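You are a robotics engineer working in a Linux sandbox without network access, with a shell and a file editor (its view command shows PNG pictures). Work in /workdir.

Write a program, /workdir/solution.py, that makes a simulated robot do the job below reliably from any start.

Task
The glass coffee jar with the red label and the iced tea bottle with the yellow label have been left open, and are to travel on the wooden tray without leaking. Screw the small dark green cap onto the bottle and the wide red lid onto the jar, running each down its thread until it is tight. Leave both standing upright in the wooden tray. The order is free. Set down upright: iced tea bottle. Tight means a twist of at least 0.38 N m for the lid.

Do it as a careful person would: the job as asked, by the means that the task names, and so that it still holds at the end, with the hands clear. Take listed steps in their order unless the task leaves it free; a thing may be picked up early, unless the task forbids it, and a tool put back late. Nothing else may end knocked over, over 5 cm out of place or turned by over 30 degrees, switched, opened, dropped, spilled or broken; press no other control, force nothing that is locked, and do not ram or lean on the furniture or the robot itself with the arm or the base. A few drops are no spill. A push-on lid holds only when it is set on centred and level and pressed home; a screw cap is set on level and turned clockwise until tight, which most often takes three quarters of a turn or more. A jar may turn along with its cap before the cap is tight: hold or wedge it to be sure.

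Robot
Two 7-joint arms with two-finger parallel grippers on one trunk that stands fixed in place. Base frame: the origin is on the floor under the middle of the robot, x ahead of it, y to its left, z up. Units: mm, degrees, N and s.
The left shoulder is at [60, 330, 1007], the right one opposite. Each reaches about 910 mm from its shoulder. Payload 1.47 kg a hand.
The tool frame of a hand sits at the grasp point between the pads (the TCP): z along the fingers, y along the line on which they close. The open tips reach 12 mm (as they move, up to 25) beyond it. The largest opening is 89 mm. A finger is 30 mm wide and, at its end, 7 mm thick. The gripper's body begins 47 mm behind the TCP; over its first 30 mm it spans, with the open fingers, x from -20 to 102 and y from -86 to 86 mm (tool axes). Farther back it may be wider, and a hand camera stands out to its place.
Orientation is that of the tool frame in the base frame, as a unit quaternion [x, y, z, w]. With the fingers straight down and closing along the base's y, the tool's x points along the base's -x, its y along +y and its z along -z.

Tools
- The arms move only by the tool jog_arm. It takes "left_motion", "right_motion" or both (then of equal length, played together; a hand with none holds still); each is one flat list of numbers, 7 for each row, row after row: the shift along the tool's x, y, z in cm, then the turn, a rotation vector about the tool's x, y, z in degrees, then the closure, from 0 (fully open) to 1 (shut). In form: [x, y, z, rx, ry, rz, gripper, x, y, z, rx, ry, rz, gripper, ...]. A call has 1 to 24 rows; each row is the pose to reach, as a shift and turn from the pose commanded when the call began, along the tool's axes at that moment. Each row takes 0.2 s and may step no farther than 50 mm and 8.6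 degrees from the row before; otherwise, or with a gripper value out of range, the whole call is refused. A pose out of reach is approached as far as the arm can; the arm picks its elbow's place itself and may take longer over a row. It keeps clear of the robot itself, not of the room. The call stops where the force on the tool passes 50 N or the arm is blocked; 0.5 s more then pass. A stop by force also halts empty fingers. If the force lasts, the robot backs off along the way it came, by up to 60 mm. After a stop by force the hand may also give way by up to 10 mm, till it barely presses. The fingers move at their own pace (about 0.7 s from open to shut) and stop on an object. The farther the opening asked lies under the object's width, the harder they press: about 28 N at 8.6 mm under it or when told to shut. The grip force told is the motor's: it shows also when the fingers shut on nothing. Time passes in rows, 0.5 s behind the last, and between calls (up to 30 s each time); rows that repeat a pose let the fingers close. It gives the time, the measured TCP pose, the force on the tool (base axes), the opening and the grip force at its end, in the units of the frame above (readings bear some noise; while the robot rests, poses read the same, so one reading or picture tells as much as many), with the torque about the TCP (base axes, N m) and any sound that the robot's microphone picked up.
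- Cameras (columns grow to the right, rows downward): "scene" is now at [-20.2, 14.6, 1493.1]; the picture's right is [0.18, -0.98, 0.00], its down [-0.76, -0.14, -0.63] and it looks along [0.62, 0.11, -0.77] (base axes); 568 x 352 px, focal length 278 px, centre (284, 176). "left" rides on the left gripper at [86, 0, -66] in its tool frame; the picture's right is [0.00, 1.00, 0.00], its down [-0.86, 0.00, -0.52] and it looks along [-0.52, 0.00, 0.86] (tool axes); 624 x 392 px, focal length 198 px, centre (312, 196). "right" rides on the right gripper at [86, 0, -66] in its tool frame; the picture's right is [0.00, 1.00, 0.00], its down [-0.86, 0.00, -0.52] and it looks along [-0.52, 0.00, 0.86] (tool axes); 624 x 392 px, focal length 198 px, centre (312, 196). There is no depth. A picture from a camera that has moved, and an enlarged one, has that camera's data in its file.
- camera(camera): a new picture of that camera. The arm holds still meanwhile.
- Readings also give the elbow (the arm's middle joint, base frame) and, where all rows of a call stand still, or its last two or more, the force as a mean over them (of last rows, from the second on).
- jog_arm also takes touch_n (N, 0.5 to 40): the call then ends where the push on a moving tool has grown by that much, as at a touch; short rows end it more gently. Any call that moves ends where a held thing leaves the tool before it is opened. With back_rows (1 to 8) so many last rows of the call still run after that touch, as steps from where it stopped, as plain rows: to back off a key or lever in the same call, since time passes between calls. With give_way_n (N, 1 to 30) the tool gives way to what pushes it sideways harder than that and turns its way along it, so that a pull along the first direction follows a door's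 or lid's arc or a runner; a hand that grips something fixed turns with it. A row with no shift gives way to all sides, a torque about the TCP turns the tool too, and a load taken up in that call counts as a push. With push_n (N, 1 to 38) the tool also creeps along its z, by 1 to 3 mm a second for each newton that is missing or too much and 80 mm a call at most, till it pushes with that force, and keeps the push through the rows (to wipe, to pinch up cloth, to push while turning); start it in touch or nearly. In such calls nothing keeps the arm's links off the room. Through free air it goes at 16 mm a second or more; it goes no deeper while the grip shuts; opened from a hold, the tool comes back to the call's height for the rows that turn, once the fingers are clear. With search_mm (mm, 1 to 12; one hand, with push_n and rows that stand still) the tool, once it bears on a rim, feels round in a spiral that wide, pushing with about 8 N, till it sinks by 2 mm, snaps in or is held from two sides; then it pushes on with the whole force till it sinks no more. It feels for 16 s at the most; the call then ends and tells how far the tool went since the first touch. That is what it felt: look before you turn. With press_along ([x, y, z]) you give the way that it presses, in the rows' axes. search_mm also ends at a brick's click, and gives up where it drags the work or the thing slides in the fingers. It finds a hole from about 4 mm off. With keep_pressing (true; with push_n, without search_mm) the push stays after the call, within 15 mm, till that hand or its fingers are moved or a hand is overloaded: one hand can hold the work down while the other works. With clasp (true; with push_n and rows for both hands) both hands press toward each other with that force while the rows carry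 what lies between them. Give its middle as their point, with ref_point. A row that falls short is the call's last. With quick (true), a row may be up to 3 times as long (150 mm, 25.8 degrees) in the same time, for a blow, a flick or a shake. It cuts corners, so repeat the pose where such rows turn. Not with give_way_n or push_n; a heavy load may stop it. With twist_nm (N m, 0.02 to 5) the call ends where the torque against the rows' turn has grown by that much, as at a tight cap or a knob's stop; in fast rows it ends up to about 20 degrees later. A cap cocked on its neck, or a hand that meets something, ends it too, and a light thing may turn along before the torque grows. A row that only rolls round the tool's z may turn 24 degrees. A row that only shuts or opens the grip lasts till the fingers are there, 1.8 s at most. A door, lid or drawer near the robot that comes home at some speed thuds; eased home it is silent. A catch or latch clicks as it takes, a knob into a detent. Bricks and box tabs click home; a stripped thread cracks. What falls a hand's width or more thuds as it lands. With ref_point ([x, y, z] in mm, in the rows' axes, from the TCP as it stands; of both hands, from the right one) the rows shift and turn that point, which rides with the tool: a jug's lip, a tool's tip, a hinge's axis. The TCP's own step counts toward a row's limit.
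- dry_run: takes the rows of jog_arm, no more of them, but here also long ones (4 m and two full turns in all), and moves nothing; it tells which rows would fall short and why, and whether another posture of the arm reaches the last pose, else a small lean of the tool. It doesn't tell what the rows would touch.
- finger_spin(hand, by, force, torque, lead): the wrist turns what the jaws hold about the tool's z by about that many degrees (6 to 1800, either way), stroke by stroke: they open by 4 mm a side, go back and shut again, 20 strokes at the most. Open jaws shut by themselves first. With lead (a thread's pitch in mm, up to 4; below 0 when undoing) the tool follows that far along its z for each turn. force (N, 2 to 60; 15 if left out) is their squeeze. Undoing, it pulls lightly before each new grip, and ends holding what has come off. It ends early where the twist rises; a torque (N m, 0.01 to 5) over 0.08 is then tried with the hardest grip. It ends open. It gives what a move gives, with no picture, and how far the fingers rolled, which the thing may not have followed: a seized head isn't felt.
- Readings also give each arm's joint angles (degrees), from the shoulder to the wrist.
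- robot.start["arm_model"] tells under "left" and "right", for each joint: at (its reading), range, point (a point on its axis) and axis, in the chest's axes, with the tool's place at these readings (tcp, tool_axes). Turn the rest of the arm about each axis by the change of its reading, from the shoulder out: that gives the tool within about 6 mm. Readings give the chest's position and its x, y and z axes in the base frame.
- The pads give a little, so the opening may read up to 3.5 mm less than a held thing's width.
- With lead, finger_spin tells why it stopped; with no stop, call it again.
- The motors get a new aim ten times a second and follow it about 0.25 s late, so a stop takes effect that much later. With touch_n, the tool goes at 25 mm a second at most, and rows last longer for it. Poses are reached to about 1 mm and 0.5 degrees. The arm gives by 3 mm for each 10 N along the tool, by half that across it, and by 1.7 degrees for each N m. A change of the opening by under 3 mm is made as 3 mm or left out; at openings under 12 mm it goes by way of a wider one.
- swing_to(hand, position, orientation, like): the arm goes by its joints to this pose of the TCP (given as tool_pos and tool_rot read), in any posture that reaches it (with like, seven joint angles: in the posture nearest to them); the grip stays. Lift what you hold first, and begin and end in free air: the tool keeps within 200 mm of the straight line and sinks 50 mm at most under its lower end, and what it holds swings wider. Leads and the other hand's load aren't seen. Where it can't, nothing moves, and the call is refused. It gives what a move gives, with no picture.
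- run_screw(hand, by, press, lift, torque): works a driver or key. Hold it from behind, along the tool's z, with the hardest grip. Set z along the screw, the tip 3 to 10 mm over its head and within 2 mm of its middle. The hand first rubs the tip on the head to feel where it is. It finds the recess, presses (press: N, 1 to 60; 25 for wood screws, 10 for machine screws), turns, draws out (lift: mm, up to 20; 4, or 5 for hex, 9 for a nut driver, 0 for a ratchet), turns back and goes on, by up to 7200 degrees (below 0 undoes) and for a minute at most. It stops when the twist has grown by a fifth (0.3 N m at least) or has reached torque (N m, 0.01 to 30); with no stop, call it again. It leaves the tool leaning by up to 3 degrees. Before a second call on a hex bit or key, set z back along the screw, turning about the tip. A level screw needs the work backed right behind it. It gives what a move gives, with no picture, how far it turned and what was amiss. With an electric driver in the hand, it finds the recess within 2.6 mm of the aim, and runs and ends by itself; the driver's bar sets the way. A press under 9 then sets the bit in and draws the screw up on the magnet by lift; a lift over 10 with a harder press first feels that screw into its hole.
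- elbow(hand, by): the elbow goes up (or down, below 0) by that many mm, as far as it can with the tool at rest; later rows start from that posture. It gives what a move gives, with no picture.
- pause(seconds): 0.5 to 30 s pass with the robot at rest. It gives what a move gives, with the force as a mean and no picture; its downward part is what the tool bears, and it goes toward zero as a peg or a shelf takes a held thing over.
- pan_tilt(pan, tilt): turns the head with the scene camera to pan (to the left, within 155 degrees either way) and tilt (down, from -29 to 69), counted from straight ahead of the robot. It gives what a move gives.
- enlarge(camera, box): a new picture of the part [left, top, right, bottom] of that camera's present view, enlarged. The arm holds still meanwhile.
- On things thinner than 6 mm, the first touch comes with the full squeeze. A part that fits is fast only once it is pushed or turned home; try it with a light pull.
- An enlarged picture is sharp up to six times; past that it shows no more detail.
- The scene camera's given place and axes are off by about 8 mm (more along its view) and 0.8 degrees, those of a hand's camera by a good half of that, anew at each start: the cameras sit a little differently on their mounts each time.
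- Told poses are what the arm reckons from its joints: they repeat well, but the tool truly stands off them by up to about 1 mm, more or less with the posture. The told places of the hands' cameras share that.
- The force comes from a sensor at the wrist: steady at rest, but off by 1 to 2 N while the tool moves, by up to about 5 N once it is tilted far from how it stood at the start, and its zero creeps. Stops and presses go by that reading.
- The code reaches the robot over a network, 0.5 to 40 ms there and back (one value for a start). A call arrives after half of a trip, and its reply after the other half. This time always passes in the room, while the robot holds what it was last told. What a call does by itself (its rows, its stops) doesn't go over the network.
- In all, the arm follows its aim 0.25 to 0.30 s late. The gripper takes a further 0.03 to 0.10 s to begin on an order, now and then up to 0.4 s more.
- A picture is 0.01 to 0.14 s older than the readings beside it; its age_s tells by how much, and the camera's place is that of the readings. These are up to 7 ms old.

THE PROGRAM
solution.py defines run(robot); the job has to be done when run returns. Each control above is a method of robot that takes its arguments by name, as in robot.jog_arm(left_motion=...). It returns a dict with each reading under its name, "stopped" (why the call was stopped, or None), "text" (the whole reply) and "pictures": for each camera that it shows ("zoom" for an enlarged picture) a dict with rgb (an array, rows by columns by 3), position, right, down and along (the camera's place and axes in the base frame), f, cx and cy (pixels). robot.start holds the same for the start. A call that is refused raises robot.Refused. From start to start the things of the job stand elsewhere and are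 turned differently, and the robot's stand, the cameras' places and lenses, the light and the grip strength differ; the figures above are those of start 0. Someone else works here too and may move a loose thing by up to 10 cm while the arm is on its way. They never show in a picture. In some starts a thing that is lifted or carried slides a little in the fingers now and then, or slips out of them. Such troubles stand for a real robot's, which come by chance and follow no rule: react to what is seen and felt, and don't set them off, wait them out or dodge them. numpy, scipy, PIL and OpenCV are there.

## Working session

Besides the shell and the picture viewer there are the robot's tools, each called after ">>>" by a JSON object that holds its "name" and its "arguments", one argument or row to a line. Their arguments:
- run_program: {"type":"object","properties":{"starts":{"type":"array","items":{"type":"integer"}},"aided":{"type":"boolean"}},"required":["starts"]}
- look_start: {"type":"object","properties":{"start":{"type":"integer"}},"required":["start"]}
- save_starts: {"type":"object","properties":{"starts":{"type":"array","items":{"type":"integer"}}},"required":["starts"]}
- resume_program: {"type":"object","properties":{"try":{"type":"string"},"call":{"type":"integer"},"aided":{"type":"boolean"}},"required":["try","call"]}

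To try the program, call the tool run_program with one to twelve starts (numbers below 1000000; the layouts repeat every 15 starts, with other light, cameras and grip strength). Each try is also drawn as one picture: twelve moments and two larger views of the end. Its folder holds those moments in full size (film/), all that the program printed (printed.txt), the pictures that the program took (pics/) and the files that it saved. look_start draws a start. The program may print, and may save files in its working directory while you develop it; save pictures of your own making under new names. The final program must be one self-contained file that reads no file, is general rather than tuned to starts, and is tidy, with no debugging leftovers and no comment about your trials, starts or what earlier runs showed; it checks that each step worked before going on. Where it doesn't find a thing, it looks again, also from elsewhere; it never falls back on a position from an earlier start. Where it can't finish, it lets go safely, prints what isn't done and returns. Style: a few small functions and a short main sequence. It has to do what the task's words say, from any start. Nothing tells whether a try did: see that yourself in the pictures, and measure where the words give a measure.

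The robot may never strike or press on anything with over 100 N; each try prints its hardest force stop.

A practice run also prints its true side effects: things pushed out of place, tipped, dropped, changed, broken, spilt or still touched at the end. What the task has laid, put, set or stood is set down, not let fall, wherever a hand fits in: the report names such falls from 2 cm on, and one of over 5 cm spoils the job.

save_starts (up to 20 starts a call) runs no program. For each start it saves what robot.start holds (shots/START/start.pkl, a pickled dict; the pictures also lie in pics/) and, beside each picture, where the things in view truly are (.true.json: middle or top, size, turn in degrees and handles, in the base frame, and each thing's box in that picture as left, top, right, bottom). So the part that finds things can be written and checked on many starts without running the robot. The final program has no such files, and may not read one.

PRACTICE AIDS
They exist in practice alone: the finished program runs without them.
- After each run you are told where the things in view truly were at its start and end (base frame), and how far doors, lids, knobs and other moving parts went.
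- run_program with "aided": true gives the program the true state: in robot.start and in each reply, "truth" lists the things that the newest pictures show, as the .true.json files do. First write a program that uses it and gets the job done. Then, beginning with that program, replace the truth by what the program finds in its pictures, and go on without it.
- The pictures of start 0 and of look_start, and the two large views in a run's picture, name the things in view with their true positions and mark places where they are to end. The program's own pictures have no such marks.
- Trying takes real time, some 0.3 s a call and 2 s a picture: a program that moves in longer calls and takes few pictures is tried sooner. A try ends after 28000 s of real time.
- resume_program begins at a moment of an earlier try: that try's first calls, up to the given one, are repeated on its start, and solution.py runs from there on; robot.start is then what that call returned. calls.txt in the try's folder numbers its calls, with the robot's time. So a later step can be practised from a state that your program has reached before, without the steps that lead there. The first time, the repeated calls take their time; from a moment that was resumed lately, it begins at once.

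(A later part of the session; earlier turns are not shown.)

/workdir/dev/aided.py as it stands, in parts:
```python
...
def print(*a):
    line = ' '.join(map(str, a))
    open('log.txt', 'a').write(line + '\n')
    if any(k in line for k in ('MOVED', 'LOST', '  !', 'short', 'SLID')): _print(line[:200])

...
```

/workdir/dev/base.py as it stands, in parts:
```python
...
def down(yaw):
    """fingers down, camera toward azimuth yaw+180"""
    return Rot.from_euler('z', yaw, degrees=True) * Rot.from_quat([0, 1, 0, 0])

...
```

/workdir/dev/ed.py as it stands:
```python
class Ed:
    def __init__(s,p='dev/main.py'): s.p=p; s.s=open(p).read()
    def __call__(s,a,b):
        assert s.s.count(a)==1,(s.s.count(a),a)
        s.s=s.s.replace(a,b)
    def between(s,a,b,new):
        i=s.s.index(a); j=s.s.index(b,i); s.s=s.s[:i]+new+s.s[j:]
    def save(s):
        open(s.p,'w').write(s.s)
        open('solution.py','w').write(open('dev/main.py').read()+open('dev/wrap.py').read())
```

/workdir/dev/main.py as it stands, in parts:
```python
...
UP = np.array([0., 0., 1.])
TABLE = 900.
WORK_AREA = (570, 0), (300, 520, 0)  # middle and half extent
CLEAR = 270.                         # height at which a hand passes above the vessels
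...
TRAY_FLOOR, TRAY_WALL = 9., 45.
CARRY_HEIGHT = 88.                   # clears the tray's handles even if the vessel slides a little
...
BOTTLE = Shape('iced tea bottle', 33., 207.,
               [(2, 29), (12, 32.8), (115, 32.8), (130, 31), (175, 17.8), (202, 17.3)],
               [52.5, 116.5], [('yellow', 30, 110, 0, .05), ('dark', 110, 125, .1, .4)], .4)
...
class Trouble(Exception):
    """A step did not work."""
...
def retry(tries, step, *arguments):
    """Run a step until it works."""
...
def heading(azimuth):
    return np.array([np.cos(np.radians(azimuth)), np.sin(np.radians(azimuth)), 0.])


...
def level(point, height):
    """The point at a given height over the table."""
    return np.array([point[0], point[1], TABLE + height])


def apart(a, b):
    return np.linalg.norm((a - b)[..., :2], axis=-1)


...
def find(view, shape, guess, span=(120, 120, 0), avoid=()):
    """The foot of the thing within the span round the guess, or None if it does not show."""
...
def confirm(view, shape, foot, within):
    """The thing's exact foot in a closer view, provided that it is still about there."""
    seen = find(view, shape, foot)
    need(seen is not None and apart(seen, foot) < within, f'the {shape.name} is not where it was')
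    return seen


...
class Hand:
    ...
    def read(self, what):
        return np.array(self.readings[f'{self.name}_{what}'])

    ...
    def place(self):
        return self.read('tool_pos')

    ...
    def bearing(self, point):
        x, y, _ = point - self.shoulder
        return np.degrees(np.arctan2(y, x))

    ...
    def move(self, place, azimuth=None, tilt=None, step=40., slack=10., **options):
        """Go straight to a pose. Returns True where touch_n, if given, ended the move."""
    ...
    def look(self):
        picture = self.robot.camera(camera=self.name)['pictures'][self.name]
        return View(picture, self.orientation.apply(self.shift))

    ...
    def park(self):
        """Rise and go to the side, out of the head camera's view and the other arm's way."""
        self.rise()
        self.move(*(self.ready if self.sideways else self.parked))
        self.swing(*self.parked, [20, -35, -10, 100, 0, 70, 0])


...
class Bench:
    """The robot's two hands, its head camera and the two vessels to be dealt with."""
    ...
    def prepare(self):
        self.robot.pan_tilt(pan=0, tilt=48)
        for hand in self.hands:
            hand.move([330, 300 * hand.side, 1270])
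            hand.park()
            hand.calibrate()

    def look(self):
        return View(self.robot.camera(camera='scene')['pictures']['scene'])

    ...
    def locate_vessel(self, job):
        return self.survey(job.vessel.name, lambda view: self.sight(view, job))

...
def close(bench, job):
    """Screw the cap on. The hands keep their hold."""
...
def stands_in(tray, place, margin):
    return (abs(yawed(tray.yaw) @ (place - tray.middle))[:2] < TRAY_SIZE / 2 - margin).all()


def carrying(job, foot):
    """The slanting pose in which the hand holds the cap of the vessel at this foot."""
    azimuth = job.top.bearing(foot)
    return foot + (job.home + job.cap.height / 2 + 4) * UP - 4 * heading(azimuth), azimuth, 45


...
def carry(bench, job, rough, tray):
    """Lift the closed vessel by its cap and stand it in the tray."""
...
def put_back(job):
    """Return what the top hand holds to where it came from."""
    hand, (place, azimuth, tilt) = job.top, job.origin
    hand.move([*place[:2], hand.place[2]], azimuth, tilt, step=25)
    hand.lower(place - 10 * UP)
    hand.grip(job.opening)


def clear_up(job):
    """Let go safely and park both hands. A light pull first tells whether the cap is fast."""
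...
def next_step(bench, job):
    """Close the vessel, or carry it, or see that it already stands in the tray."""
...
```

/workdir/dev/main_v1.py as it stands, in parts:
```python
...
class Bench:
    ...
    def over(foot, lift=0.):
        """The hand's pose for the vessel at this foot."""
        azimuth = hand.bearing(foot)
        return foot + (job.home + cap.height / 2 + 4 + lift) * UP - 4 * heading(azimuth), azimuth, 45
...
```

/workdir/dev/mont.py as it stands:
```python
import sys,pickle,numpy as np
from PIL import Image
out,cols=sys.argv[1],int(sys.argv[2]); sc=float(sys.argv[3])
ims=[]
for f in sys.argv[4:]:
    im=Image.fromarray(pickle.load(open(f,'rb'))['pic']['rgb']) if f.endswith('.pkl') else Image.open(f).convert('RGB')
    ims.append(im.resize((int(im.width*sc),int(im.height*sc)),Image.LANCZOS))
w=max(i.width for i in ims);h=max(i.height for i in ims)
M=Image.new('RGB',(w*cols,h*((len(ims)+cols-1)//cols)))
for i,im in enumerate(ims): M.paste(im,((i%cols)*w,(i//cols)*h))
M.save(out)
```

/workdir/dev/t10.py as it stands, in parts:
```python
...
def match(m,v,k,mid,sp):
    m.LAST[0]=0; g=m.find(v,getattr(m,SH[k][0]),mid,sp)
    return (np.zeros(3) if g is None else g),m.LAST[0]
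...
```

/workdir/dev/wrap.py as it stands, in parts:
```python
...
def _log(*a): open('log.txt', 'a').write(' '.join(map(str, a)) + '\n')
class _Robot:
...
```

>>> {"name": "run_program", "arguments": {
  "starts": [101,102,114,121,127,129,133,134,135,136,137,138]
}}

```text
start 101: the program ran to its end; ended at 698 s after 485 calls; force stops 0; side effects: none; picture: runs/022_start101/film.png
truly, at the start (base frame, mm): iced tea bottle middle [414.0, -124.0, 1001.0], turned 57.0 degrees; coffee jar middle [384.0, 34.0, 981.0], turned -19.0 degrees; tray top [736.0, -43.0, 909.0], turned -83.0 degrees; lid middle [454.0, 170.0, 913.0], turned -90.0 degrees; lid middle [390.0, -270.0, 907.0], turned -90.0 degrees; sponge middle [600.0, 310.0, 916.0]
truly, at the end (base frame, mm): iced tea bottle middle [689.0, -180.0, 1010.0], turned 39.0 degrees; coffee jar middle [662.0, 82.0, 990.0], turned -2.0 degrees; tray top [736.0, -43.0, 909.0], turned -83.0 degrees; lid middle [689.0, -180.0, 1108.0], turned -1.0 degrees; sponge middle [600.0, 310.0, 916.0]; lid middle [662.0, 82.0, 1063.0], turned -99.0 degrees
truly, parts that move: spray bottle trigger turns from 0 (shut) to 20 (open) degrees: -0 at the start, -0 to -0 on the way, -0 at the end
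coffee jar: left arm: stopped in row 5 (left hand): the held thing left the tool; the commanded pose is now the measured one
coffee jar: the red lid lay upside down
coffee jar: left arm: stopped in row 3 (left hand): the held thing left the tool; the commanded pose is now the measured one
coffee jar: left arm: stopped in row 13 (left hand): the held thing left the tool; the commanded pose is now the measured one
coffee jar: left arm: stopped in row 8 (left hand): the held thing left the tool; the commanded pose is now the measured one
coffee jar: the red lid lay upside down
coffee jar: left arm: stopped in row 5 (left hand): the held thing left the tool; the commanded pose is now the measured one
iced tea bottle: tight, in the tray
coffee jar: tight, in the tray

start 102: the program ran to its end; ended at 1145 s after 852 calls; force stops 0; side effects: coffee jar tipped; coffee jar was dropped, not set down; picture: runs/022_start102/film.png
truly, at the start (base frame, mm): iced tea bottle middle [408.0, -42.0, 1001.0], turned -116.0 degrees; coffee jar middle [525.0, 193.0, 981.0], turned -3.0 degrees; tray top [743.0, 92.0, 909.0], turned -92.0 degrees; lid middle [440.0, -170.0, 907.0], turned -90.0 degrees; lid middle [397.0, 270.0, 913.0], turned -90.0 degrees
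truly, at the end (base frame, mm): iced tea bottle middle [680.0, -39.0, 1010.0], turned -134.0 degrees; tray top [744.0, 92.0, 909.0], turned -92.0 degrees; spray bottle trigger middle [789.0, 445.0, 1125.0], turned to -0.0 degrees (shut 0.0, open 20.0); sponge middle [650.0, 410.0, 916.0]
truly, parts that move: spray bottle trigger turns from 0 (shut) to 20 (open) degrees: -0 at the start, -0 to -0 on the way, -0 at the end
coffee jar: left arm: stopped in row 5 (left hand): the held thing left the tool; the commanded pose is now the measured one
coffee jar: the coffee jar is nowhere to be seen
coffee jar: the coffee jar is nowhere to be seen
coffee jar: the coffee jar is nowhere to be seen
coffee jar: the coffee jar is nowhere to be seen
coffee jar: the coffee jar is nowhere to be seen
coffee jar: the coffee jar is nowhere to be seen
coffee jar: the coffee jar is nowhere to be seen
coffee jar: the coffee jar is nowhere to be seen
coffee jar: the coffee jar is nowhere to be seen
coffee jar: the coffee jar is nowhere to be seen
coffee jar: the coffee jar is nowhere to be seen
coffee jar: the coffee jar is nowhere to be seen
coffee jar: the coffee jar is nowhere to be seen
coffee jar: the coffee jar is nowhere to be seen
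coffee jar: the coffee jar is nowhere to be seen
coffee jar: the coffee jar is nowhere to be seen
coffee jar: the coffee jar is nowhere to be seen
coffee jar: the coffee jar is nowhere to be seen
coffee jar: the coffee jar is nowhere to be seen
coffee jar: the coffee jar is nowhere to be seen
coffee jar: the coffee jar is nowhere to be seen
coffee jar: the coffee jar is nowhere to be seen
coffee jar: the coffee jar is nowhere to be seen
coffee jar: the coffee jar is nowhere to be seen
coffee jar: the coffee jar is nowhere to be seen
coffee jar: the coffee jar is nowhere to be seen
coffee jar: the coffee jar is nowhere to be seen
coffee jar: the coffee jar is nowhere to be seen
coffee jar: the coffee jar is nowhere to be seen
coffee jar: the coffee jar is nowhere to be seen
iced tea bottle: tight, in the tray
coffee jar: tight, NOT in the tray

start 114: the program ran to its end; ended at 580 s after 389 calls; force stops 0; side effects: none; picture: runs/022_start114/film.png
truly, at the start (base frame, mm): iced tea bottle middle [370.0, -149.0, 1001.0], turned 47.0 degrees; coffee jar middle [443.0, -20.0, 981.0], turned 115.0 degrees; tray top [760.0, -92.0, 909.0], turned -90.0 degrees; lid middle [440.0, 128.0, 913.0], turned -90.0 degrees; lid middle [440.0, -270.0, 907.0], turned -90.0 degrees
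truly, at the end (base frame, mm): iced tea bottle middle [700.0, -224.0, 1010.0], turned 25.0 degrees; coffee jar middle [703.0, 16.0, 990.0], turned 127.0 degrees; tray top [760.0, -92.0, 909.0], turned -90.0 degrees; lid middle [700.0, -224.0, 1108.0], turned 5.0 degrees; sponge middle [650.0, 310.0, 916.0]
truly, parts that move: spray bottle trigger turns from 0 (shut) to 20 (open) degrees: -0 at the start, -0 to -0 on the way, -0 at the end
coffee jar: left arm: stopped in row 6 (left hand): the held thing left the tool; the commanded pose is now the measured one
coffee jar: the red lid lay upside down
left arm: stopped in row 7 (left hand): the held thing left the tool; the commanded pose is now the measured one; trying again
coffee jar: the red lid is not on the coffee jar
iced tea bottle: tight, in the tray
coffee jar: tight, in the tray

start 121: the program ran to its end; ended at 419 s after 293 calls; force stops 0; side effects: none; picture: runs/022_start121/film.png
truly, at the start (base frame, mm): iced tea bottle middle [520.0, -113.0, 1001.0], turned -158.0 degrees; coffee jar middle [502.0, 78.0, 981.0], turned -115.0 degrees; tray top [827.0, -73.0, 909.0], turned 6.0 degrees; lid middle [440.0, -220.0, 907.0], turned -90.0 degrees
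truly, at the end (base frame, mm): iced tea bottle middle [711.0, -147.0, 1010.0], turned -169.0 degrees; coffee jar middle [696.0, -26.0, 990.0], turned -118.0 degrees; tray top [827.0, -73.0, 909.0], turned 6.0 degrees; lid middle [711.0, -147.0, 1108.0], turned 9.0 degrees; sponge middle [650.0, 360.0, 916.0]
truly, parts that move: spray bottle trigger turns from 0 (shut) to 20 (open) degrees: -0 at the start, -0 to -0 on the way, -0 at the end
right arm: it found no way there; nothing moved; trying again
coffee jar: left arm: stopped in row 5 (left hand): the held thing left the tool; the commanded pose is now the measured one
iced tea bottle: tight, in the tray
coffee jar: tight, in the tray

start 127: the program ran to its end; ended at 653 s after 435 calls; force stops 0; side effects: none; picture: runs/022_start127/film.png
truly, at the start (base frame, mm): iced tea bottle middle [433.0, -85.0, 1001.0], turned 45.0 degrees; coffee jar middle [431.0, 145.0, 981.0], turned -3.0 degrees; tray top [793.0, -4.0, 909.0], turned 180.0 degrees; lid middle [440.0, -220.0, 907.0], turned -90.0 degrees; lid middle [440.0, 266.0, 913.0], turned -90.0 degrees
truly, at the end (base frame, mm): iced tea bottle middle [661.0, -63.0, 1010.0], turned 33.0 degrees; coffee jar middle [669.0, 56.0, 990.0], turned -1.0 degrees; tray top [793.0, -4.0, 909.0], turned 180.0 degrees; sponge middle [650.0, 360.0, 916.0]; lid middle [661.0, -63.0, 1108.0], turned 152.0 degrees
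truly, parts that move: spray bottle trigger turns from 0 (shut) to 20 (open) degrees: -0 at the start, -0 to -0 on the way, -0 at the end
iced tea bottle: right arm: stopped in row 8 (right hand): the held thing left the tool; the commanded pose is now the measured one
iced tea bottle: right arm: stopped in row 7 (right hand): the held thing left the tool; the commanded pose is now the measured one
right arm: stopped in row 6 (right hand): the held thing left the tool; the commanded pose is now the measured one; trying again
iced tea bottle: the green cap is not on the iced tea bottle
iced tea bottle: right arm: stopped in row 12 (right hand): the held thing left the tool; the commanded pose is now the measured one
iced tea bottle: tight, in the tray
coffee jar: tight, in the tray

start 129: the program ran to its end; ended at 518 s after 360 calls; force stops 0; side effects: none; picture: runs/022_start129/film.png
truly, at the start (base frame, mm): iced tea bottle middle [370.0, -149.0, 1001.0], turned 47.0 degrees; coffee jar middle [443.0, -20.0, 981.0], turned 115.0 degrees; tray top [760.0, -92.0, 909.0], turned -90.0 degrees; lid middle [440.0, -270.0, 907.0], turned -90.0 degrees; lid middle [440.0, 128.0, 913.0], turned -90.0 degrees
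truly, at the end (base frame, mm): iced tea bottle middle [698.0, -219.0, 1010.0], turned 26.0 degrees; coffee jar middle [700.0, 44.0, 990.0], turned 129.0 degrees; tray top [760.0, -92.0, 909.0], turned -90.0 degrees; lid middle [698.0, -219.0, 1108.0], turned -120.0 degrees; sponge middle [650.0, 310.0, 916.0]
truly, parts that move: spray bottle trigger turns from 0 (shut) to 20 (open) degrees: -0 at the start, -0 to -0 on the way, -0 at the end
iced tea bottle: right arm: stopped in row 4 (right hand): the held thing left the tool; the commanded pose is now the measured one
iced tea bottle: the green cap lay upside down
iced tea bottle: tight, in the tray
coffee jar: tight, in the tray

start 133: the program ran to its end; ended at 410 s after 275 calls; force stops 0; side effects: none; picture: runs/022_start133/film.png
truly, at the start (base frame, mm): iced tea bottle middle [459.0, -60.0, 1001.0], turned -84.0 degrees; coffee jar middle [571.0, 132.0, 981.0], turned -119.0 degrees; tray top [823.0, 50.0, 909.0], turned -90.0 degrees; lid middle [440.0, -170.0, 907.0], turned -90.0 degrees
truly, at the end (base frame, mm): iced tea bottle middle [760.0, -72.0, 1010.0], turned -99.0 degrees; coffee jar middle [762.0, 181.0, 990.0], turned -113.0 degrees; tray top [823.0, 50.0, 909.0], turned -90.0 degrees; sponge middle [650.0, 410.0, 916.0]
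truly, parts that move: spray bottle trigger turns from 0 (shut) to 20 (open) degrees: -0 at the start, -0 to -0 on the way, -0 at the end
iced tea bottle: tight, in the tray
coffee jar: tight, in the tray

start 134: the program ran to its end; ended at 419 s after 294 calls; force stops 0; side effects: none; picture: runs/022_start134/film.png
truly, at the start (base frame, mm): iced tea bottle middle [372.0, -60.0, 1001.0], turned -165.0 degrees; coffee jar middle [420.0, 77.0, 981.0], turned -67.0 degrees; tray top [734.0, 25.0, 909.0], turned 3.0 degrees; lid middle [382.0, 220.0, 913.0], turned -90.0 degrees; lid middle [440.0, -220.0, 907.0], turned -90.0 degrees
truly, at the end (base frame, mm): iced tea bottle middle [609.0, -39.0, 1010.0], turned -179.0 degrees; coffee jar middle [618.0, 83.0, 990.0], turned -59.0 degrees; tray top [734.0, 25.0, 909.0], turned 3.0 degrees; spray bottle trigger middle [774.0, 395.0, 1125.0], turned to -0.0 degrees (shut 0.0, open 20.0); lid middle [618.0, 83.0, 1063.0], turned 82.0 degrees; sponge middle [650.0, 360.0, 916.0]; lid middle [609.0, -39.0, 1108.0], turned -7.0 degrees; spray bottle middle [762.0, 360.0, 1035.0], turned -110.0 degrees
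truly, parts that move: spray bottle trigger turns from 0 (shut) to 20 (open) degrees: -0 at the start, -0 to -0 on the way, -0 at the end
iced tea bottle: tight, in the tray
coffee jar: tight, in the tray

start 135: the program ran to its end; ended at 400 s after 283 calls; force stops 0; side effects: none; picture: runs/022_start135/film.png
truly, at the start (base frame, mm): iced tea bottle middle [549.0, -119.0, 1001.0], turned 117.0 degrees; coffee jar middle [544.0, 20.0, 981.0], turned 59.0 degrees; tray top [780.0, -50.0, 909.0], turned -90.0 degrees; lid middle [460.0, 170.0, 913.0], turned -90.0 degrees; lid middle [490.0, -270.0, 907.0], turned -90.0 degrees
truly, at the end (base frame, mm): iced tea bottle middle [720.0, -181.0, 1010.0], turned 105.0 degrees; coffee jar middle [719.0, 85.0, 990.0], turned 68.0 degrees; tray top [780.0, -50.0, 909.0], turned -90.0 degrees; lid middle [720.0, -181.0, 1108.0], turned 13.0 degrees
truly, parts that move: spray bottle trigger turns from 0 (shut) to 20 (open) degrees: -0 at the start, -0 to -0 on the way, -0 at the end
iced tea bottle: tight, in the tray
coffee jar: tight, in the tray

start 136: the program ran to its end; ended at 395 s after 281 calls; force stops 0; side effects: none; picture: runs/022_start136/film.png
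truly, at the start (base frame, mm): iced tea bottle middle [520.0, -113.0, 1001.0], turned -158.0 degrees; coffee jar middle [502.0, 78.0, 981.0], turned -115.0 degrees; tray top [827.0, -73.0, 909.0], turned 6.0 degrees; lid middle [440.0, -220.0, 907.0], turned -90.0 degrees; lid middle [539.0, 220.0, 913.0], turned -90.0 degrees
truly, at the end (base frame, mm): iced tea bottle middle [710.0, -143.0, 1010.0], turned -167.0 degrees; coffee jar middle [694.0, -20.0, 990.0], turned -117.0 degrees; tray top [827.0, -73.0, 909.0], turned 6.0 degrees; lid middle [710.0, -143.0, 1108.0], turned 15.0 degrees; sponge middle [650.0, 360.0, 916.0]
truly, parts that move: spray bottle trigger turns from 0 (shut) to 20 (open) degrees: -0 at the start, -0 to -0 on the way, -0 at the end
iced tea bottle: tight, in the tray
coffee jar: tight, in the tray

start 137: the program ran to its end; ended at 738 s after 495 calls; force stops 0; side effects: none; picture: runs/022_start137/film.png
truly, at the start (base frame, mm): iced tea bottle middle [407.0, -137.0, 1001.0], turned -142.0 degrees; coffee jar middle [393.0, 90.0, 981.0], turned 41.0 degrees; tray top [754.0, -10.0, 909.0], turned 112.0 degrees; lid middle [440.0, -220.0, 907.0], turned -90.0 degrees; lid middle [408.0, 220.0, 913.0], turned -90.0 degrees
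truly, at the end (base frame, mm): iced tea bottle middle [742.0, -153.0, 1010.0], turned -157.0 degrees; coffee jar middle [645.0, 91.0, 990.0], turned 52.0 degrees; tray top [754.0, -10.0, 909.0], turned 112.0 degrees; sponge middle [650.0, 360.0, 916.0]; spray bottle trigger middle [800.0, 395.0, 1125.0], turned to -0.0 degrees (shut 0.0, open 20.0); lid middle [645.0, 91.0, 1063.0], turned -121.0 degrees; lid middle [742.0, -153.0, 1108.0], turned -48.0 degrees
truly, parts that move: spray bottle trigger turns from 0 (shut) to 20 (open) degrees: -0 at the start, -0 to -0 on the way, -0 at the end
iced tea bottle: right arm: stopped in row 10 (right hand): the held thing left the tool; the commanded pose is now the measured one
iced tea bottle: the green cap lay upside down
left arm: stopped in row 5 (left hand): the held thing left the tool; the commanded pose is now the measured one; trying again
coffee jar: the red lid is not on the coffee jar
coffee jar: left arm: stopped in row 11 (left hand): the held thing left the tool; the commanded pose is now the measured one
coffee jar: the red lid lay upside down
iced tea bottle: tight, in the tray
coffee jar: tight, in the tray

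start 138: the program ran to its end; ended at 420 s after 285 calls; force stops 0; side effects: none; picture: runs/022_start138/film.png
truly, at the start (base frame, mm): iced tea bottle middle [431.0, -19.0, 1001.0], turned 23.0 degrees; coffee jar middle [572.0, 181.0, 981.0], turned 102.0 degrees; tray top [787.0, 50.0, 909.0], turned -90.0 degrees; lid middle [390.0, -170.0, 907.0], turned -90.0 degrees; lid middle [467.0, 270.0, 913.0], turned -90.0 degrees
truly, at the end (base frame, mm): iced tea bottle middle [725.0, -79.0, 1010.0], turned 4.0 degrees; coffee jar middle [734.0, 150.0, 990.0], turned 102.0 degrees; tray top [787.0, 50.0, 909.0], turned -90.0 degrees; sponge middle [600.0, 410.0, 916.0]; lid middle [734.0, 150.0, 1063.0], turned -33.0 degrees
truly, parts that move: spray bottle trigger turns from 0 (shut) to 20 (open) degrees: -0 at the start, -0 to -0 on the way, -0 at the end
iced tea bottle: tight, in the tray
coffee jar: tight, in the tray
```

```bash
cd /workdir; for s in 102 121; do n=$(grep -n "take_vessel Trouble" runs/022_start$s/log.txt | head -1 | cut -d: -f1); sed -n "$((n-3)),$((n+9))p" runs/022_start$s/log.txt | sed 's/ q \[.*\]//' | cut -c1-150; done; grep -n "" runs/022_start102/calls.txt | sed -n 268,271p | cut -c1-200; ls runs/022_start102 | sed -n 38,50p | tr '\n' ' '; python dev/mont.py v.png 2 1.1 runs/022_start102/d03[6-9]* runs/022_start102/d04[0-1]*
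```

```text
#241 t=370.4 jog l 8 {'touch_n': 6} [ 520.4  194.4 1057.4] F [-1.8 -1.6  0.2] T 0.21 gap 88.9 0.1  
#242 t=372.1 jog l 1  [ 520.2  194.  1057.7] F [-2.1 -1.9  0.2] T 0.18 gap 65.6 27.5  
#243 t=373.8 jog l 5  [ 520.8  193.7 1146.7] F [-1.7 -1.7  0.1] T 0.22 gap 19.1 3.0  STOP
!! take_vessel Trouble('left arm: stopped in row 5 (left hand): the held thing left the tool; the commanded pose is now the measured one')
!! carry Trouble('left arm: stopped in row 5 (left hand): the held thing left the tool; the commanded pose is now the measured one')
>> clear_up
#244 t=375.3 jog l 1  [ 520.7  193.9 1147. ] F [-2.  -1.4  0.2] T 0.2 gap 88.9 0.1  
#245 t=377.1 jog l 2  [ 520.6  192.8 1188.9] F [-1.9 -1.3  0.3] T 0.19 gap 88.9 0.0  
#246 t=379.6 jog l 6  [ 401.   379.2 1251. ] F [-0.9 -0.8  0.3] T 0.06 gap 88.9 0.1  
#247 t=381.2 swi l 0 {'hand': 'left'} [ 399.9  380.4 1250. ] F [-0.7 -0.8  0.2] T 0.07 gap 88.9 0.0  
#248 picture d038 scene survey
   FIND red lid None q=0.00 REJECTED 
#249 t=382.9 jog l 5  [ 449.4  199.4 1280.7] F [-1.8 -1.4  0.3] T 0.2 gap 88.9 0.1  
#248 t=369.9 jog l 8 {'touch_n': 6} [ 496.8   81.  1058.7] F [ 0.   0.6 -0.3] T -0.06 gap 88.8 0.0  
#249 t=371.6 jog l 1  [ 497.    81.1 1058.2] F [-0.1  0.5 -0.1] T 0.0 gap 65.3 28.2  
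#250 t=373.0 jog l 5  [ 496.7   80.8 1142.6] F [-0.1  0.4 -0.4] T -0.04 gap 0.0 19.6  STOP
!! take_vessel Trouble('left arm: stopped in row 5 (left hand): the held thing left the tool; the commanded pose is now the measured one')
!! carry Trouble('left arm: stopped in row 5 (left hand): the held thing left the tool; the commanded pose is now the measured one')
>> clear_up
#251 t=374.4 jog l 1  [ 496.9   80.8 1142.6] F [-0.1  0.5 -0.2] T -0.05 gap 88.8 0.0  
#252 t=375.3 jog l 2  [ 497.1   81.5 1189.5] F [ 0.   0.2 -0.6] T -0.03 gap 88.4 0.0  
#253 t=377.5 jog l 8  [ 399.5  379.9 1249.1] F [0.1 0.4 0. ] T -0.04 gap 88.8 0.1  
#254 t=378.3 swi l 0 {'hand': 'left'} [ 400.5  379.9 1250.2] F [ 0.2  0.4 -0.1] T -0.03 gap 88.8 0.1  
#255 picture d038 scene survey
   FIND red lid [ 505.6   81.2 1045.5] q=0.60  
#256 picture d039 scene survey
268:268 407.6 s camera
269:269 410.1 s jog_arm
270:270 410.1 s camera
271:271 411.7 s jog_arm
d037_take_vessel.pkl d038_survey.pkl d039_survey.pkl d040_survey.pkl d041_survey.pkl d042_survey.pkl d043_survey.pkl d044_survey.pkl d045_survey.pkl d046_survey.pkl d047_survey.pkl d048_survey.pkl d049_survey.pkl 
```

View /workdir/v.png

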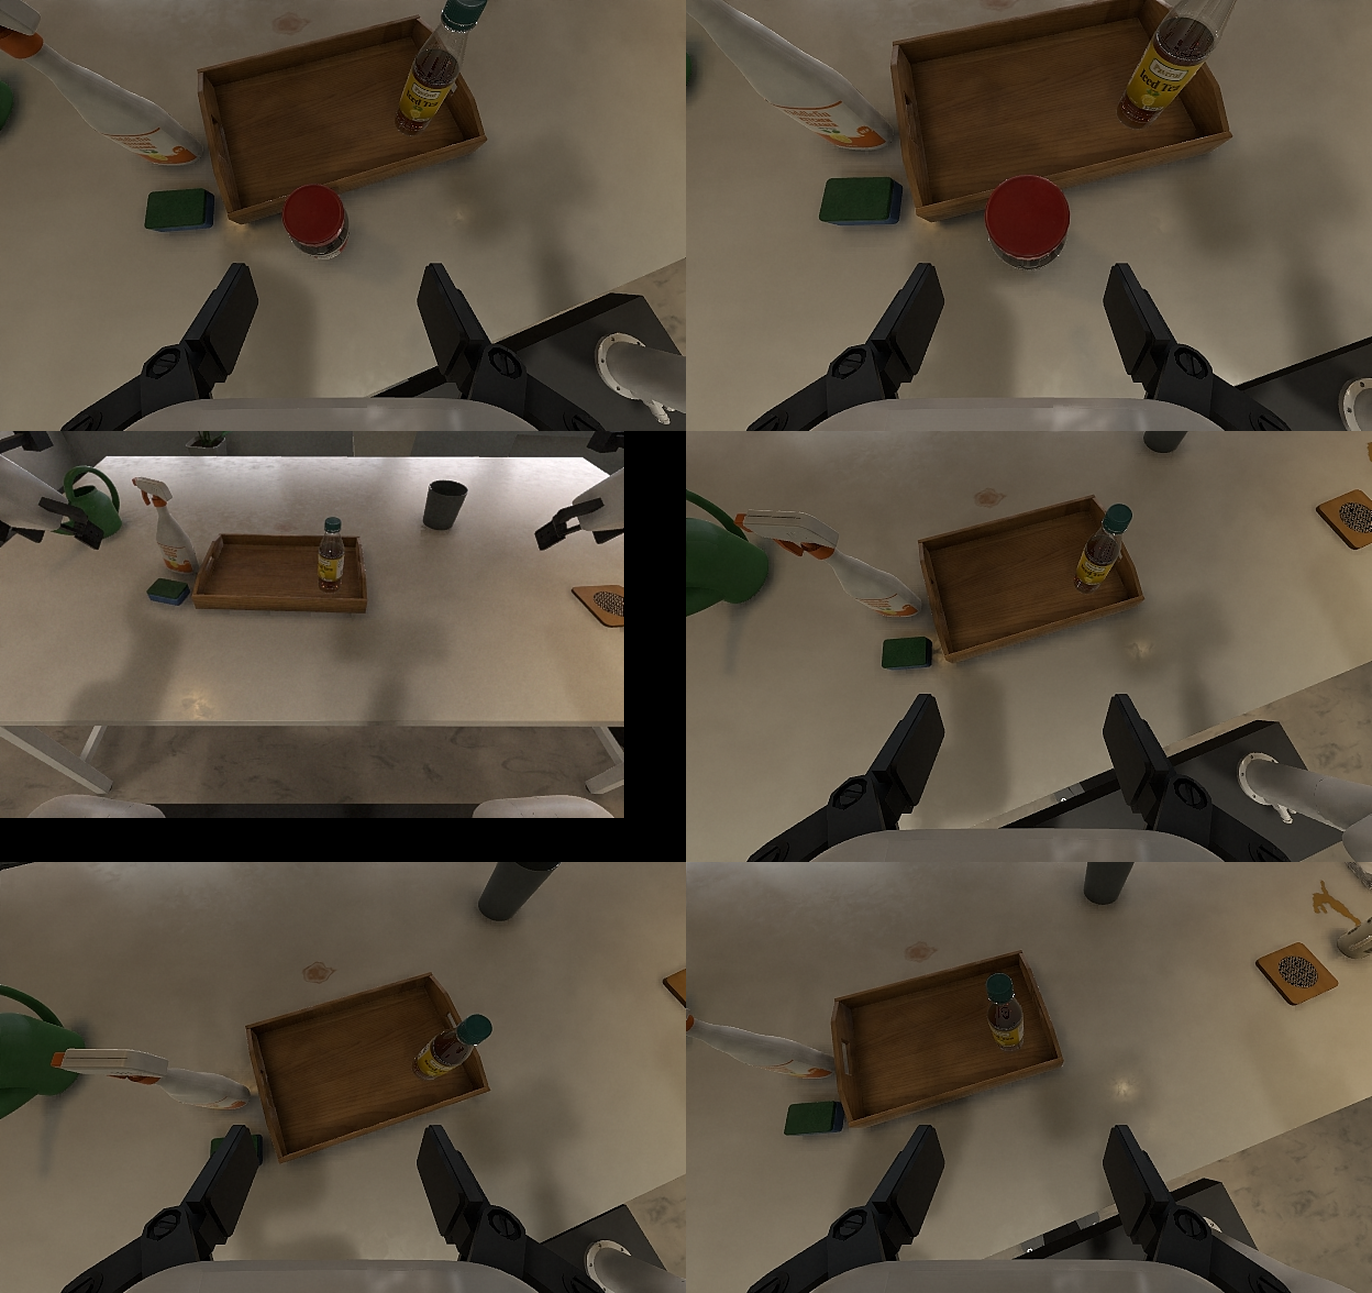

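```bash
cd /workdir; cat > dev/falls.py <<'E'
import re,glob,sys,os,numpy as np
for r in sorted(sum((glob.glob(f'/workdir/runs/{p}*') for p in sys.argv[1:]),[])):
    if not os.path.exists(r+'/log.txt'): continue
    L=open(r+'/log.txt').read().split('\n'); out=[]; pend=None; sec=None
    for i,l in enumerate(L[:-1]):
        if l.startswith('>>'): sec=l.split()[1]
        m=re.match(r'#(\d+) t=([\d.]+) jog (.) (\d+) .*?\[ *([-\d.]+) +([-\d.]+) +([-\d.]+) *\] F .* gap ([\d.]+) ([\d.]+)',l)
        if m and 'left the tool' in L[i+1]:
            if pend: out.append(f'{psec} {pend}->?')
            pend=[round(float(m[k])) for k in (5,6,7)]; side=330 if m[3]=='l' else -330; psec=sec
        m=re.search(r'FIND (red lid|green cap) \[ *([-\d.]+) +([-\d.]+) +900\. ',l)
        if m and pend and 'REJ' not in l:
            x,y=float(m[2]),float(m[3]); out.append(f'{psec[:5]} {m[1][0]} z{pend[2]-900} ({x:.0f},{y:.0f}) off {np.hypot(x-pend[0],y-pend[1]):.0f} reach {np.hypot(x-60,y-side):.0f}'); pend=None
    if pend: out.append(f'{psec} {pend}->?')
    if out: print(os.path.basename(r)[4:],'; '.join(out))
E
python dev/falls.py 022; python dev/logstat.py 022 | cut -c1-200 | grep -E "start13[3-68]|\("
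```

```text
start101 pick_ r z271 (471,318) off 16 reach 411; pick_ r z270 (353,520) off 174 reach 349; put_b r z50 (454,526) off 36 reach 440; put_b r z48 (442,517) off 20 reach 425; take_vessel [381, 36, 1145]->?
start102 take_vessel [521, 194, 1147]->?
start114 pick_ r z271 (466,302) off 23 reach 407; bring r z270 (433,272) off 106 reach 378
start121 take_vessel [497, 81, 1143]->?
start127 pick_ g z269 (378,-364) off 108 reach 320; turn_ g z54 (448,-335) off 39 reach 388; bring g z270 (471,-307) off 118 reach 412; turn_ g z61 (403,-340) off 36 reach 343
start129 pick_ g z271 (470,-330) off 71 reach 410
start137 pick_ g z269 (502,-356) off 50 reach 443; bring r z271 (474,226) off 43 reach 427; turn_ r z62 (424,352) off 38 reach 365
start101 g29 seat 227.6 4str 23st T0.67 z218.3 | [pick_cap Trouble('left arm: stopped in row 5 (left hand):] [pick_cap Trouble('the red lid lay upside down')] [pick_cap Trouble('left arm: stopped in r
start102 g29 seat 227.4 4str 22st T0.57 z219.0 | seat 166.4S 4str 15st T0.62 z163.5 | [take_vessel Trouble('left arm: stopped in row 5 (left han] [carry Trouble('left arm: stopped in row 5 (left hand)
start114 g27 seat 220.5 4str 22st T0.49 z218.2 | [pick_cap Trouble('left arm: stopped in row 6 (left hand):] [pick_cap Trouble('the red lid lay upside down')] [bring_cap Trouble('left arm: stopped in 
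start121 g28 seat 226.7 4str 25st T0.49 z218.1 | [refused swing_to it found no way there; nothing moved] seat 166.2 4str 18st T0.60 z164.2 | [take_vessel Trouble('left arm: stopped in row 5 (left han]
start127 g29 [pick_cap Trouble('right arm: stopped in row 8 (right hand] [turn_over Trouble('right arm: stopped in row 7 (right han] [right_cap Trouble('right arm: stopped in row 7 (right han] [pick_c
start129 g23 [pick_cap Trouble('right arm: stopped in row 4 (right hand] [pick_cap Trouble('the green cap lay upside down')] seat 221.1 4str 23st T0.63 z219.1 | seat 162.6 4str 20st T0.63 z164.1 |
start133 g29 seat 219.9 4str 22st T0.51 z218.1 | seat 166.3 4str 18st T0.59 z164.6 |
start134 g28 seat 221.4 4str 24st T0.50 z217.8 | seat 166.3 4str 18st T0.62 z163.3 |
start135 g29 seat 222.7S 4str 22st T0.47 z219.1 | seat 166.5 4str 17st T0.60 z164.4 |
start136 g28 seat 221.7 4str 22st T0.53 z218.8 | seat 165.7S 4str 18st T0.60 z164.4 |
start137 g24 [pick_cap Trouble('right arm: stopped in row 10 (right han] [pick_cap Trouble('the green cap lay upside down')] seat 221.4S 4str 22st T0.55 z218.5 | [bring_cap Trouble('left arm: stopped 
start138 g25 seat 221.2 4str 27st T0.47 z219.0 | seat 166.2S 4str 18st T0.62 z165.9 |
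('coffee jar', False) [(0.23, '022_start135'), (0.25, '022_start134'), (0.26, '022_start138')]
('coffee jar', True) [(0.32, '022_start129'), (0.32, '022_start133'), (0.32, '022_start133')]
('green cap', False) [(0.0, '022_start127'), (0.4, '022_start101'), (0.4, '022_start102')]
('green cap', True) [(0.38, '022_start127'), (0.39, '022_start127'), (0.41, '022_start127')]
('iced tea', False) [(0.42, '022_start134'), (0.48, '022_start133'), (0.48, '022_start136')]
('iced tea', True) [(0.63, '022_start133'), (0.63, '022_start136'), (0.64, '022_start127')]
('red lid', False) [(0.0, '022_start102'), (0.0, '022_start102'), (0.0, '022_start102')]
('red lid', True) [(0.0, '022_start102'), (0.0, '022_start102'), (0.0, '022_start102')]
```

```bash
cd /workdir; python - <<'E'
import sys; sys.path.insert(0,'dev')
from ed import Ed
e=Ed()
e('''def need(condition, complaint):''','''class Lost(Trouble):
    """A thing shows in no view."""


def need(condition, complaint):''')
e('''        need(found is not None, f'the {name} is nowhere to be seen')
''','''        if found is None:
            raise Lost(f'the {name} is nowhere to be seen')
''')
e("CARRY_HEIGHT = 88.                   # clears the tray's handles even if the vessel slides a little","CARRY_HEIGHT = 76.                   # of a carried vessel's foot: just over the tray's handles")
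e('others[0][0].height + TRAY_FLOOR + 26','others[0][0].height + TRAY_FLOOR + 20')
e('down[2] + 28,','down[2] + 22,')
e('''    hand.move(hand.place + CARRY_HEIGHT * UP, step=20)
    job.capped = empty - hand.read('contact_force')[2] > 2
    need(job.capped, f'the {job.vessel.name} did not come along')
    return foot
''','''    hand.move(hand.place + 15 * UP)
    if empty - hand.read('contact_force')[2] < 2:  # no weight: the grip slid or the cap is loose
        hand.move(hand.place + 20 * UP)
        job.capped = empty - hand.read('contact_force')[2] > 2
        raise Trouble(f'the {job.vessel.name} did not come along')
    return foot
''')
e('"""Grip the closed vessel by its cap and lift it. Returns where it stood."""','"""Grip the closed vessel by its cap and feel its weight. Returns where it stood."""')
e('''    hand, height = job.top, CARRY_HEIGHT
''','''    hand, height = job.top, CARRY_HEIGHT
    hand.move(*carrying(job, level(foot, height)), step=25)
''')
e.between('    def rise(self','    def park(self','''    def over(self, place, height=CLEAR, tilt=90):
        """The point at a height over a place, or as near to it as a hand reaches pointing down."""
        wrist = TABLE + height + HAND_LENGTH - self.shoulder[2]
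        reach = WRIST_OFFSET + np.sqrt(ARM_LENGTH ** 2 - wrist ** 2) if tilt == 90 else np.inf
        beyond = max(apart(place, self.shoulder) - reach, 0)
        return level(place, height) - beyond * heading(self.bearing(place))

    def rise(self, height=CLEAR):
        tilt = min(5 * round(self.tilt / 5), 90)
        if self.place[2] < TABLE + height - 5:
            self.move(self.over(self.place, height, tilt), tilt=tilt, slack=60)

''')
e('REACH = 780. ','ARM_LENGTH, WRIST_OFFSET, HAND_LENGTH = 640., 76., 247.\nREACH = 780. ')
e('''    hand.move(level(foot, CLEAR), azimuth, 90)
    foot = confirm(hand.look(), job.cap, foot, 45)
    hand.move(level(foot, CLEAR))
''','''    hand.move(hand.over(foot), azimuth, 90)
    foot = confirm(hand.look(), job.cap, foot, 45)
    hand.move(hand.over(foot))
''')
e('hand.move(level(neck, CLEAR), azimuth, 90)','hand.move(hand.over(neck), azimuth, 90)')
e('hand.move([*place[:2], hand.place[2]], azimuth, tilt, step=25)','hand.move(hand.over(place, hand.place[2] - TABLE, tilt), azimuth, tilt, step=25)')
e.between('def next_step(','def run(robot)','''def next_step(bench, job):
    """Close the vessel, or carry it, or see that it already stands in the tray."""
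    if not (job.capped and job.tight):
        return close(bench, job)
    foot, tray = bench.locate_vessel(job), bench.survey('tray', find_tray)
    job.stowed = stands_in(tray, foot, 10)
    if not job.stowed:
        carry(bench, job, foot, tray)


def finish(bench, job):
    job.stowed = False
    for _ in range(16):
        try:
            next_step(bench, job)
        except Lost as lost:
            return print(lost)
        except Trouble as trouble:
            print(f'{job.vessel.name}: {trouble}')
        finally:
            retry(3, clear_up, job)
        if job.stowed:
            return


''')
e.save()
E
cat > dev/x_place.py <<'E'

# DEV: rearrange things first, then run the program proper with a wrong first sighting of each thing
_PLACES = {549: ((640, -330), (640, 190)), 520: ((620, -180), (660, 200)), 407: ((700, -200), (640, 80)), 431: ((520, 70), (480, -20)), 463: ((380, 30), (600, 20)), 557: ((340, -520), (560, 520))}
def run(robot):
    robot = _Robot(robot)
    bench = Bench(robot); bench.prepare()
    b = find(bench.look(), BOTTLE, level(WORK_AREA[0], 0), WORK_AREA[1])
    key = min(_KEYS, key=lambda k: apart(b, np.array(_KEYS[k])))
    for job, p in zip(bench.jobs, _PLACES[key]):
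        retry(2, pick_cap, bench, job)
        job.origin = level(p, job.grasp_depth), job.top.bearing(level(p, 0)), 90
        put_back(job); clear_up(job)
    rng, done = np.random.default_rng(key), set()
    survey = Bench.survey
    def fooled(self, name, search):
        found = survey(self, name, search)
        tag = name, [j.capped for j in self.jobs if j.vessel.name == name] == [True]
        if tag in done or name in ('green cap', 'red lid'): return found
        done.add(tag); d = 95 * heading(rng.uniform(0, 360)); _log('!! fooled', name, d)
        return found._replace(middle=found.middle + d) if name == 'tray' else found + d
    Bench.survey = fooled
    for job in bench.jobs * 2: finish(bench, job)
    print([(j.capped, j.tight, j.stowed) for j in bench.jobs])
_KEYS = {549: (549, -119, 0), 520: (520, -113, 0), 407: (407, -137, 0), 431: (431, -19, 0), 463: (463, -23, 0), 557: (557, -110, 0)}
E
cat dev/main.py dev/wrap.py dev/x_place.py > solution.py; python -c "import ast;ast.parse(open('solution.py').read())"
```

```text
(no output)
```

>>> {"name": "run_program", "arguments": {
  "starts": [135,136,122,123,124,125]
}}

```text
start 135: the program ran to its end; ended at 624 s after 430 calls; force stops 0; side effects: none; picture: runs/023_start135/film.png
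truly, at the start (base frame, mm): iced tea bottle middle [549.0, -119.0, 1001.0], turned 117.0 degrees; coffee jar middle [544.0, 20.0, 981.0], turned 59.0 degrees; tray top [780.0, -50.0, 909.0], turned -90.0 degrees; lid middle [460.0, 170.0, 913.0], turned -90.0 degrees; lid middle [490.0, -270.0, 907.0], turned -90.0 degrees
truly, at the end (base frame, mm): iced tea bottle middle [716.0, -178.0, 1010.0], turned 106.0 degrees; coffee jar middle [722.0, 85.0, 990.0], turned 68.0 degrees; tray top [780.0, -50.0, 909.0], turned -90.0 degrees; lid middle [716.0, -178.0, 1108.0], turned 10.0 degrees
truly, parts that move: spray bottle trigger turns from 0 (shut) to 20 (open) degrees: -0 at the start, -0 to -0 on the way, -0 at the end
the iced tea bottle is not where it was; trying again
iced tea bottle: the green cap is not where it was
coffee jar: the red lid lay upside down
the coffee jar is not where it was; trying again
right arm: it found no way there; nothing moved; trying again
coffee jar: the red lid is not where it was
[(True, True, np.True_), (True, True, np.True_)]

start 136: the program ran to its end; ended at 655 s after 502 calls; force stops 0; side effects: none; picture: runs/023_start136/film.png
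truly, at the start (base frame, mm): iced tea bottle middle [520.0, -113.0, 1001.0], turned -158.0 degrees; coffee jar middle [502.0, 78.0, 981.0], turned -115.0 degrees; tray top [827.0, -73.0, 909.0], turned 6.0 degrees; lid middle [440.0, -220.0, 907.0], turned -90.0 degrees; lid middle [539.0, 220.0, 913.0], turned -90.0 degrees
truly, at the end (base frame, mm): iced tea bottle middle [520.0, -113.0, 1001.0], turned -158.0 degrees; coffee jar middle [695.0, -19.0, 990.0], turned -116.0 degrees; tray top [827.0, -73.0, 909.0], turned 6.0 degrees; lid middle [616.0, -180.0, 963.0], turned -71.0 degrees; sponge middle [650.0, 360.0, 916.0]
truly, parts that move: spray bottle trigger turns from 0 (shut) to 20 (open) degrees: -0 at the start, -0 to -0 on the way, -0 at the end
iced tea bottle: the green cap is not where it was
iced tea bottle: the green cap is not where it was
iced tea bottle: the green cap is not where it was
iced tea bottle: the green cap is not where it was
iced tea bottle: the green cap is not where it was
iced tea bottle: the green cap is not where it was
iced tea bottle: the green cap is not where it was
iced tea bottle: the green cap is not where it was
iced tea bottle: the green cap is not where it was
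iced tea bottle: the green cap is not where it was
iced tea bottle: the green cap is not where it was
iced tea bottle: the green cap is not where it was
iced tea bottle: the green cap is not where it was
iced tea bottle: the green cap is not where it was
iced tea bottle: the green cap is not where it was
iced tea bottle: the green cap is not where it was
the coffee jar is not where it was; trying again
coffee jar: the red lid is not where it was
iced tea bottle: the green cap is not where it was
iced tea bottle: the green cap is not where it was
iced tea bottle: the green cap is not where it was
iced tea bottle: the green cap is not where it was
iced tea bottle: the green cap is not where it was
iced tea bottle: the green cap is not where it was
iced tea bottle: the green cap is not where it was
iced tea bottle: the green cap is not where it was
iced tea bottle: the green cap is not where it was
iced tea bottle: the green cap is not where it was
iced tea bottle: the green cap is not where it was
iced tea bottle: the green cap is not where it was
iced tea bottle: the green cap is not where it was
iced tea bottle: the green cap is not where it was
iced tea bottle: the green cap is not where it was
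iced tea bottle: the green cap is not where it was
[(False, False, False), (True, True, np.True_)]

start 122: the program ran to its end; ended at 1455 s after 859 calls; force stops 0; side effects: tray was pushed out of place; picture: runs/023_start122/film.png
truly, at the start (base frame, mm): iced tea bottle middle [407.0, -137.0, 1001.0], turned -142.0 degrees; coffee jar middle [393.0, 90.0, 981.0], turned 41.0 degrees; tray top [754.0, -10.0, 909.0], turned 112.0 degrees; lid middle [440.0, -220.0, 907.0], turned -90.0 degrees; lid middle [408.0, 220.0, 913.0], turned -90.0 degrees
truly, at the end (base frame, mm): iced tea bottle middle [363.0, -144.0, 1001.0], turned -160.0 degrees; coffee jar middle [391.0, 89.0, 981.0], turned 39.0 degrees; tray top [547.0, -190.0, 911.0], turned 85.0 degrees; lid middle [426.0, -355.0, 920.0], turned -93.0 degrees; wooden tray middle [547.0, -190.0, 933.0], turned 85.0 degrees; sponge middle [650.0, 360.0, 916.0]; spray bottle trigger middle [800.0, 395.0, 1125.0], turned to -0.0 degrees (shut 0.0, open 20.0)
truly, parts that move: spray bottle trigger turns from 0 (shut) to 20 (open) degrees: -0 at the start, -0 to -0 on the way, -0 at the end
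 cap is not where it was
iced tea bottle: the green cap is not where it was
iced tea bottle: the green cap is not where it was
iced tea bottle: the green cap is not where it was
iced tea bottle: the green cap is not where it was
coffee jar: the red lid is not where it was
coffee jar: the red lid is not where it was
coffee jar: the red lid is not where it was
coffee jar: the red lid is not where it was
coffee jar: the red lid is not where it was
coffee jar: the red lid is not where it was
coffee jar: the red lid is not where it was
coffee jar: the red lid is not where it was
coffee jar: the red lid is not where it was
coffee jar: the red lid is not where it was
coffee jar: the red lid is not where it was
coffee jar: the red lid is not where it was
coffee jar: the red lid is not where it was
coffee jar: the red lid is not where it was
coffee jar: the red lid is not where it was
coffee jar: the red lid is not where it was
iced tea bottle: the green cap is not where it was
iced tea bottle: the green cap is not where it was
iced tea bottle: the green cap is not where it was
iced tea bottle: the green cap is not where it was
iced tea bottle: the green cap is not where it was
iced tea bottle: the green cap is not where it was
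iced tea bottle: the green cap is not where it was
iced tea bottle: the green cap is not where it was
iced tea bottle: the green cap is not where it was
iced tea bottle: the green cap is not where it was
iced tea bottle: the green cap is not where it was
iced tea bottle: the green cap is not where it was
iced tea bottle: the green cap is not where it was
iced tea bottle: the green cap is not where it was
iced tea bottle: the green cap is not where it was
iced tea bottle: the green cap is not where it was
coffee jar: the red lid is not where it was
coffee jar: the red lid is not where it was
coffee jar: the red lid is not where it was
coffee jar: the red lid is not where it was
coffee jar: the red lid is not where it was
coffee jar: the red lid is not where it was
coffee jar: the red lid is not where it was
coffee jar: the red lid is not where it was
coffee jar: the red lid is not where it was
coffee jar: the red lid is not where it was
coffee jar: the red lid is not where it was
coffee jar: the red lid is not where it was
coffee jar: the red lid is not where it was
coffee jar: the red lid is not where it was
coffee jar: the red lid is not where it was
coffee jar: the red lid is not where it was
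[(False, False, False), (False, False, False)]

start 123: the program ran to its end; ended at 548 s after 357 calls; force stops 0; side effects: none; picture: runs/023_start123/film.png
truly, at the start (base frame, mm): iced tea bottle middle [431.0, -19.0, 1001.0], turned 23.0 degrees; coffee jar middle [572.0, 181.0, 981.0], turned 102.0 degrees; tray top [787.0, 50.0, 909.0], turned -90.0 degrees; lid middle [390.0, -170.0, 907.0], turned -90.0 degrees
truly, at the end (base frame, mm): iced tea bottle middle [722.0, -77.0, 1010.0], turned -3.0 degrees; coffee jar middle [726.0, 180.0, 990.0], turned 105.0 degrees; tray top [787.0, 50.0, 909.0], turned -90.0 degrees; sponge middle [600.0, 410.0, 916.0]; lid middle [726.0, 180.0, 1063.0], turned -38.0 degrees
truly, parts that move: spray bottle trigger turns from 0 (shut) to 20 (open) degrees: -0 at the start, -0 to -0 on the way, -0 at the end
the iced tea bottle is not where it was; trying again
iced tea bottle: the green cap is not where it was
the coffee jar is not where it was; trying again
[(True, True, np.True_), (True, True, np.True_)]

start 124: the program ran to its end; ended at 602 s after 381 calls; force stops 0; side effects: none; picture: runs/023_start124/film.png
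truly, at the start (base frame, mm): iced tea bottle middle [463.0, -23.0, 1001.0], turned -148.0 degrees; coffee jar middle [549.0, 164.0, 981.0], turned -111.0 degrees; tray top [806.0, 38.0, 909.0], turned -93.0 degrees; lid middle [452.0, 220.0, 913.0], turned -90.0 degrees; lid middle [490.0, -220.0, 907.0], turned -90.0 degrees
truly, at the end (base frame, mm): iced tea bottle middle [734.0, -94.0, 1010.0], turned -169.0 degrees; coffee jar middle [746.0, 175.0, 990.0], turned -108.0 degrees; tray top [806.0, 38.0, 909.0], turned -93.0 degrees; lid middle [746.0, 175.0, 1063.0], turned -83.0 degrees; sponge middle [700.0, 360.0, 916.0]
truly, parts that move: spray bottle trigger turns from 0 (shut) to 20 (open) degrees: -0 at the start, -0 to -0 on the way, -0 at the end
the iced tea bottle is not where it was; trying again
left arm: it found no way there; nothing moved; trying again
iced tea bottle: the green cap is not where it was
the coffee jar is not where it was; trying again
coffee jar: the red lid is not where it was
[(True, True, np.True_), (True, True, np.True_)]

start 125: the program ran to its end; ended at 550 s after 365 calls; force stops 0; side effects: none; picture: runs/023_start125/film.png
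truly, at the start (base frame, mm): iced tea bottle middle [557.0, -110.0, 1001.0], turned -147.0 degrees; coffee jar middle [529.0, 20.0, 981.0], turned -174.0 degrees; tray top [817.0, -90.0, 909.0], turned -91.0 degrees; lid middle [543.0, 170.0, 913.0], turned -90.0 degrees; lid middle [440.0, -270.0, 907.0], turned -90.0 degrees
truly, at the end (base frame, mm): iced tea bottle middle [755.0, -218.0, 1010.0], turned -164.0 degrees; coffee jar middle [753.0, 45.0, 990.0], turned -164.0 degrees; tray top [817.0, -90.0, 909.0], turned -91.0 degrees; lid middle [755.0, -218.0, 1108.0], turned 16.0 degrees; sponge middle [650.0, 310.0, 916.0]
truly, parts that move: spray bottle trigger turns from 0 (shut) to 20 (open) degrees: -0 at the start, -0 to -0 on the way, -0 at the end
the iced tea bottle is not where it was; trying again
iced tea bottle: the green cap is not where it was
the coffee jar is not where it was; trying again
coffee jar: the red lid is not where it was
[(True, True, np.True_), (True, True, np.True_)]
```

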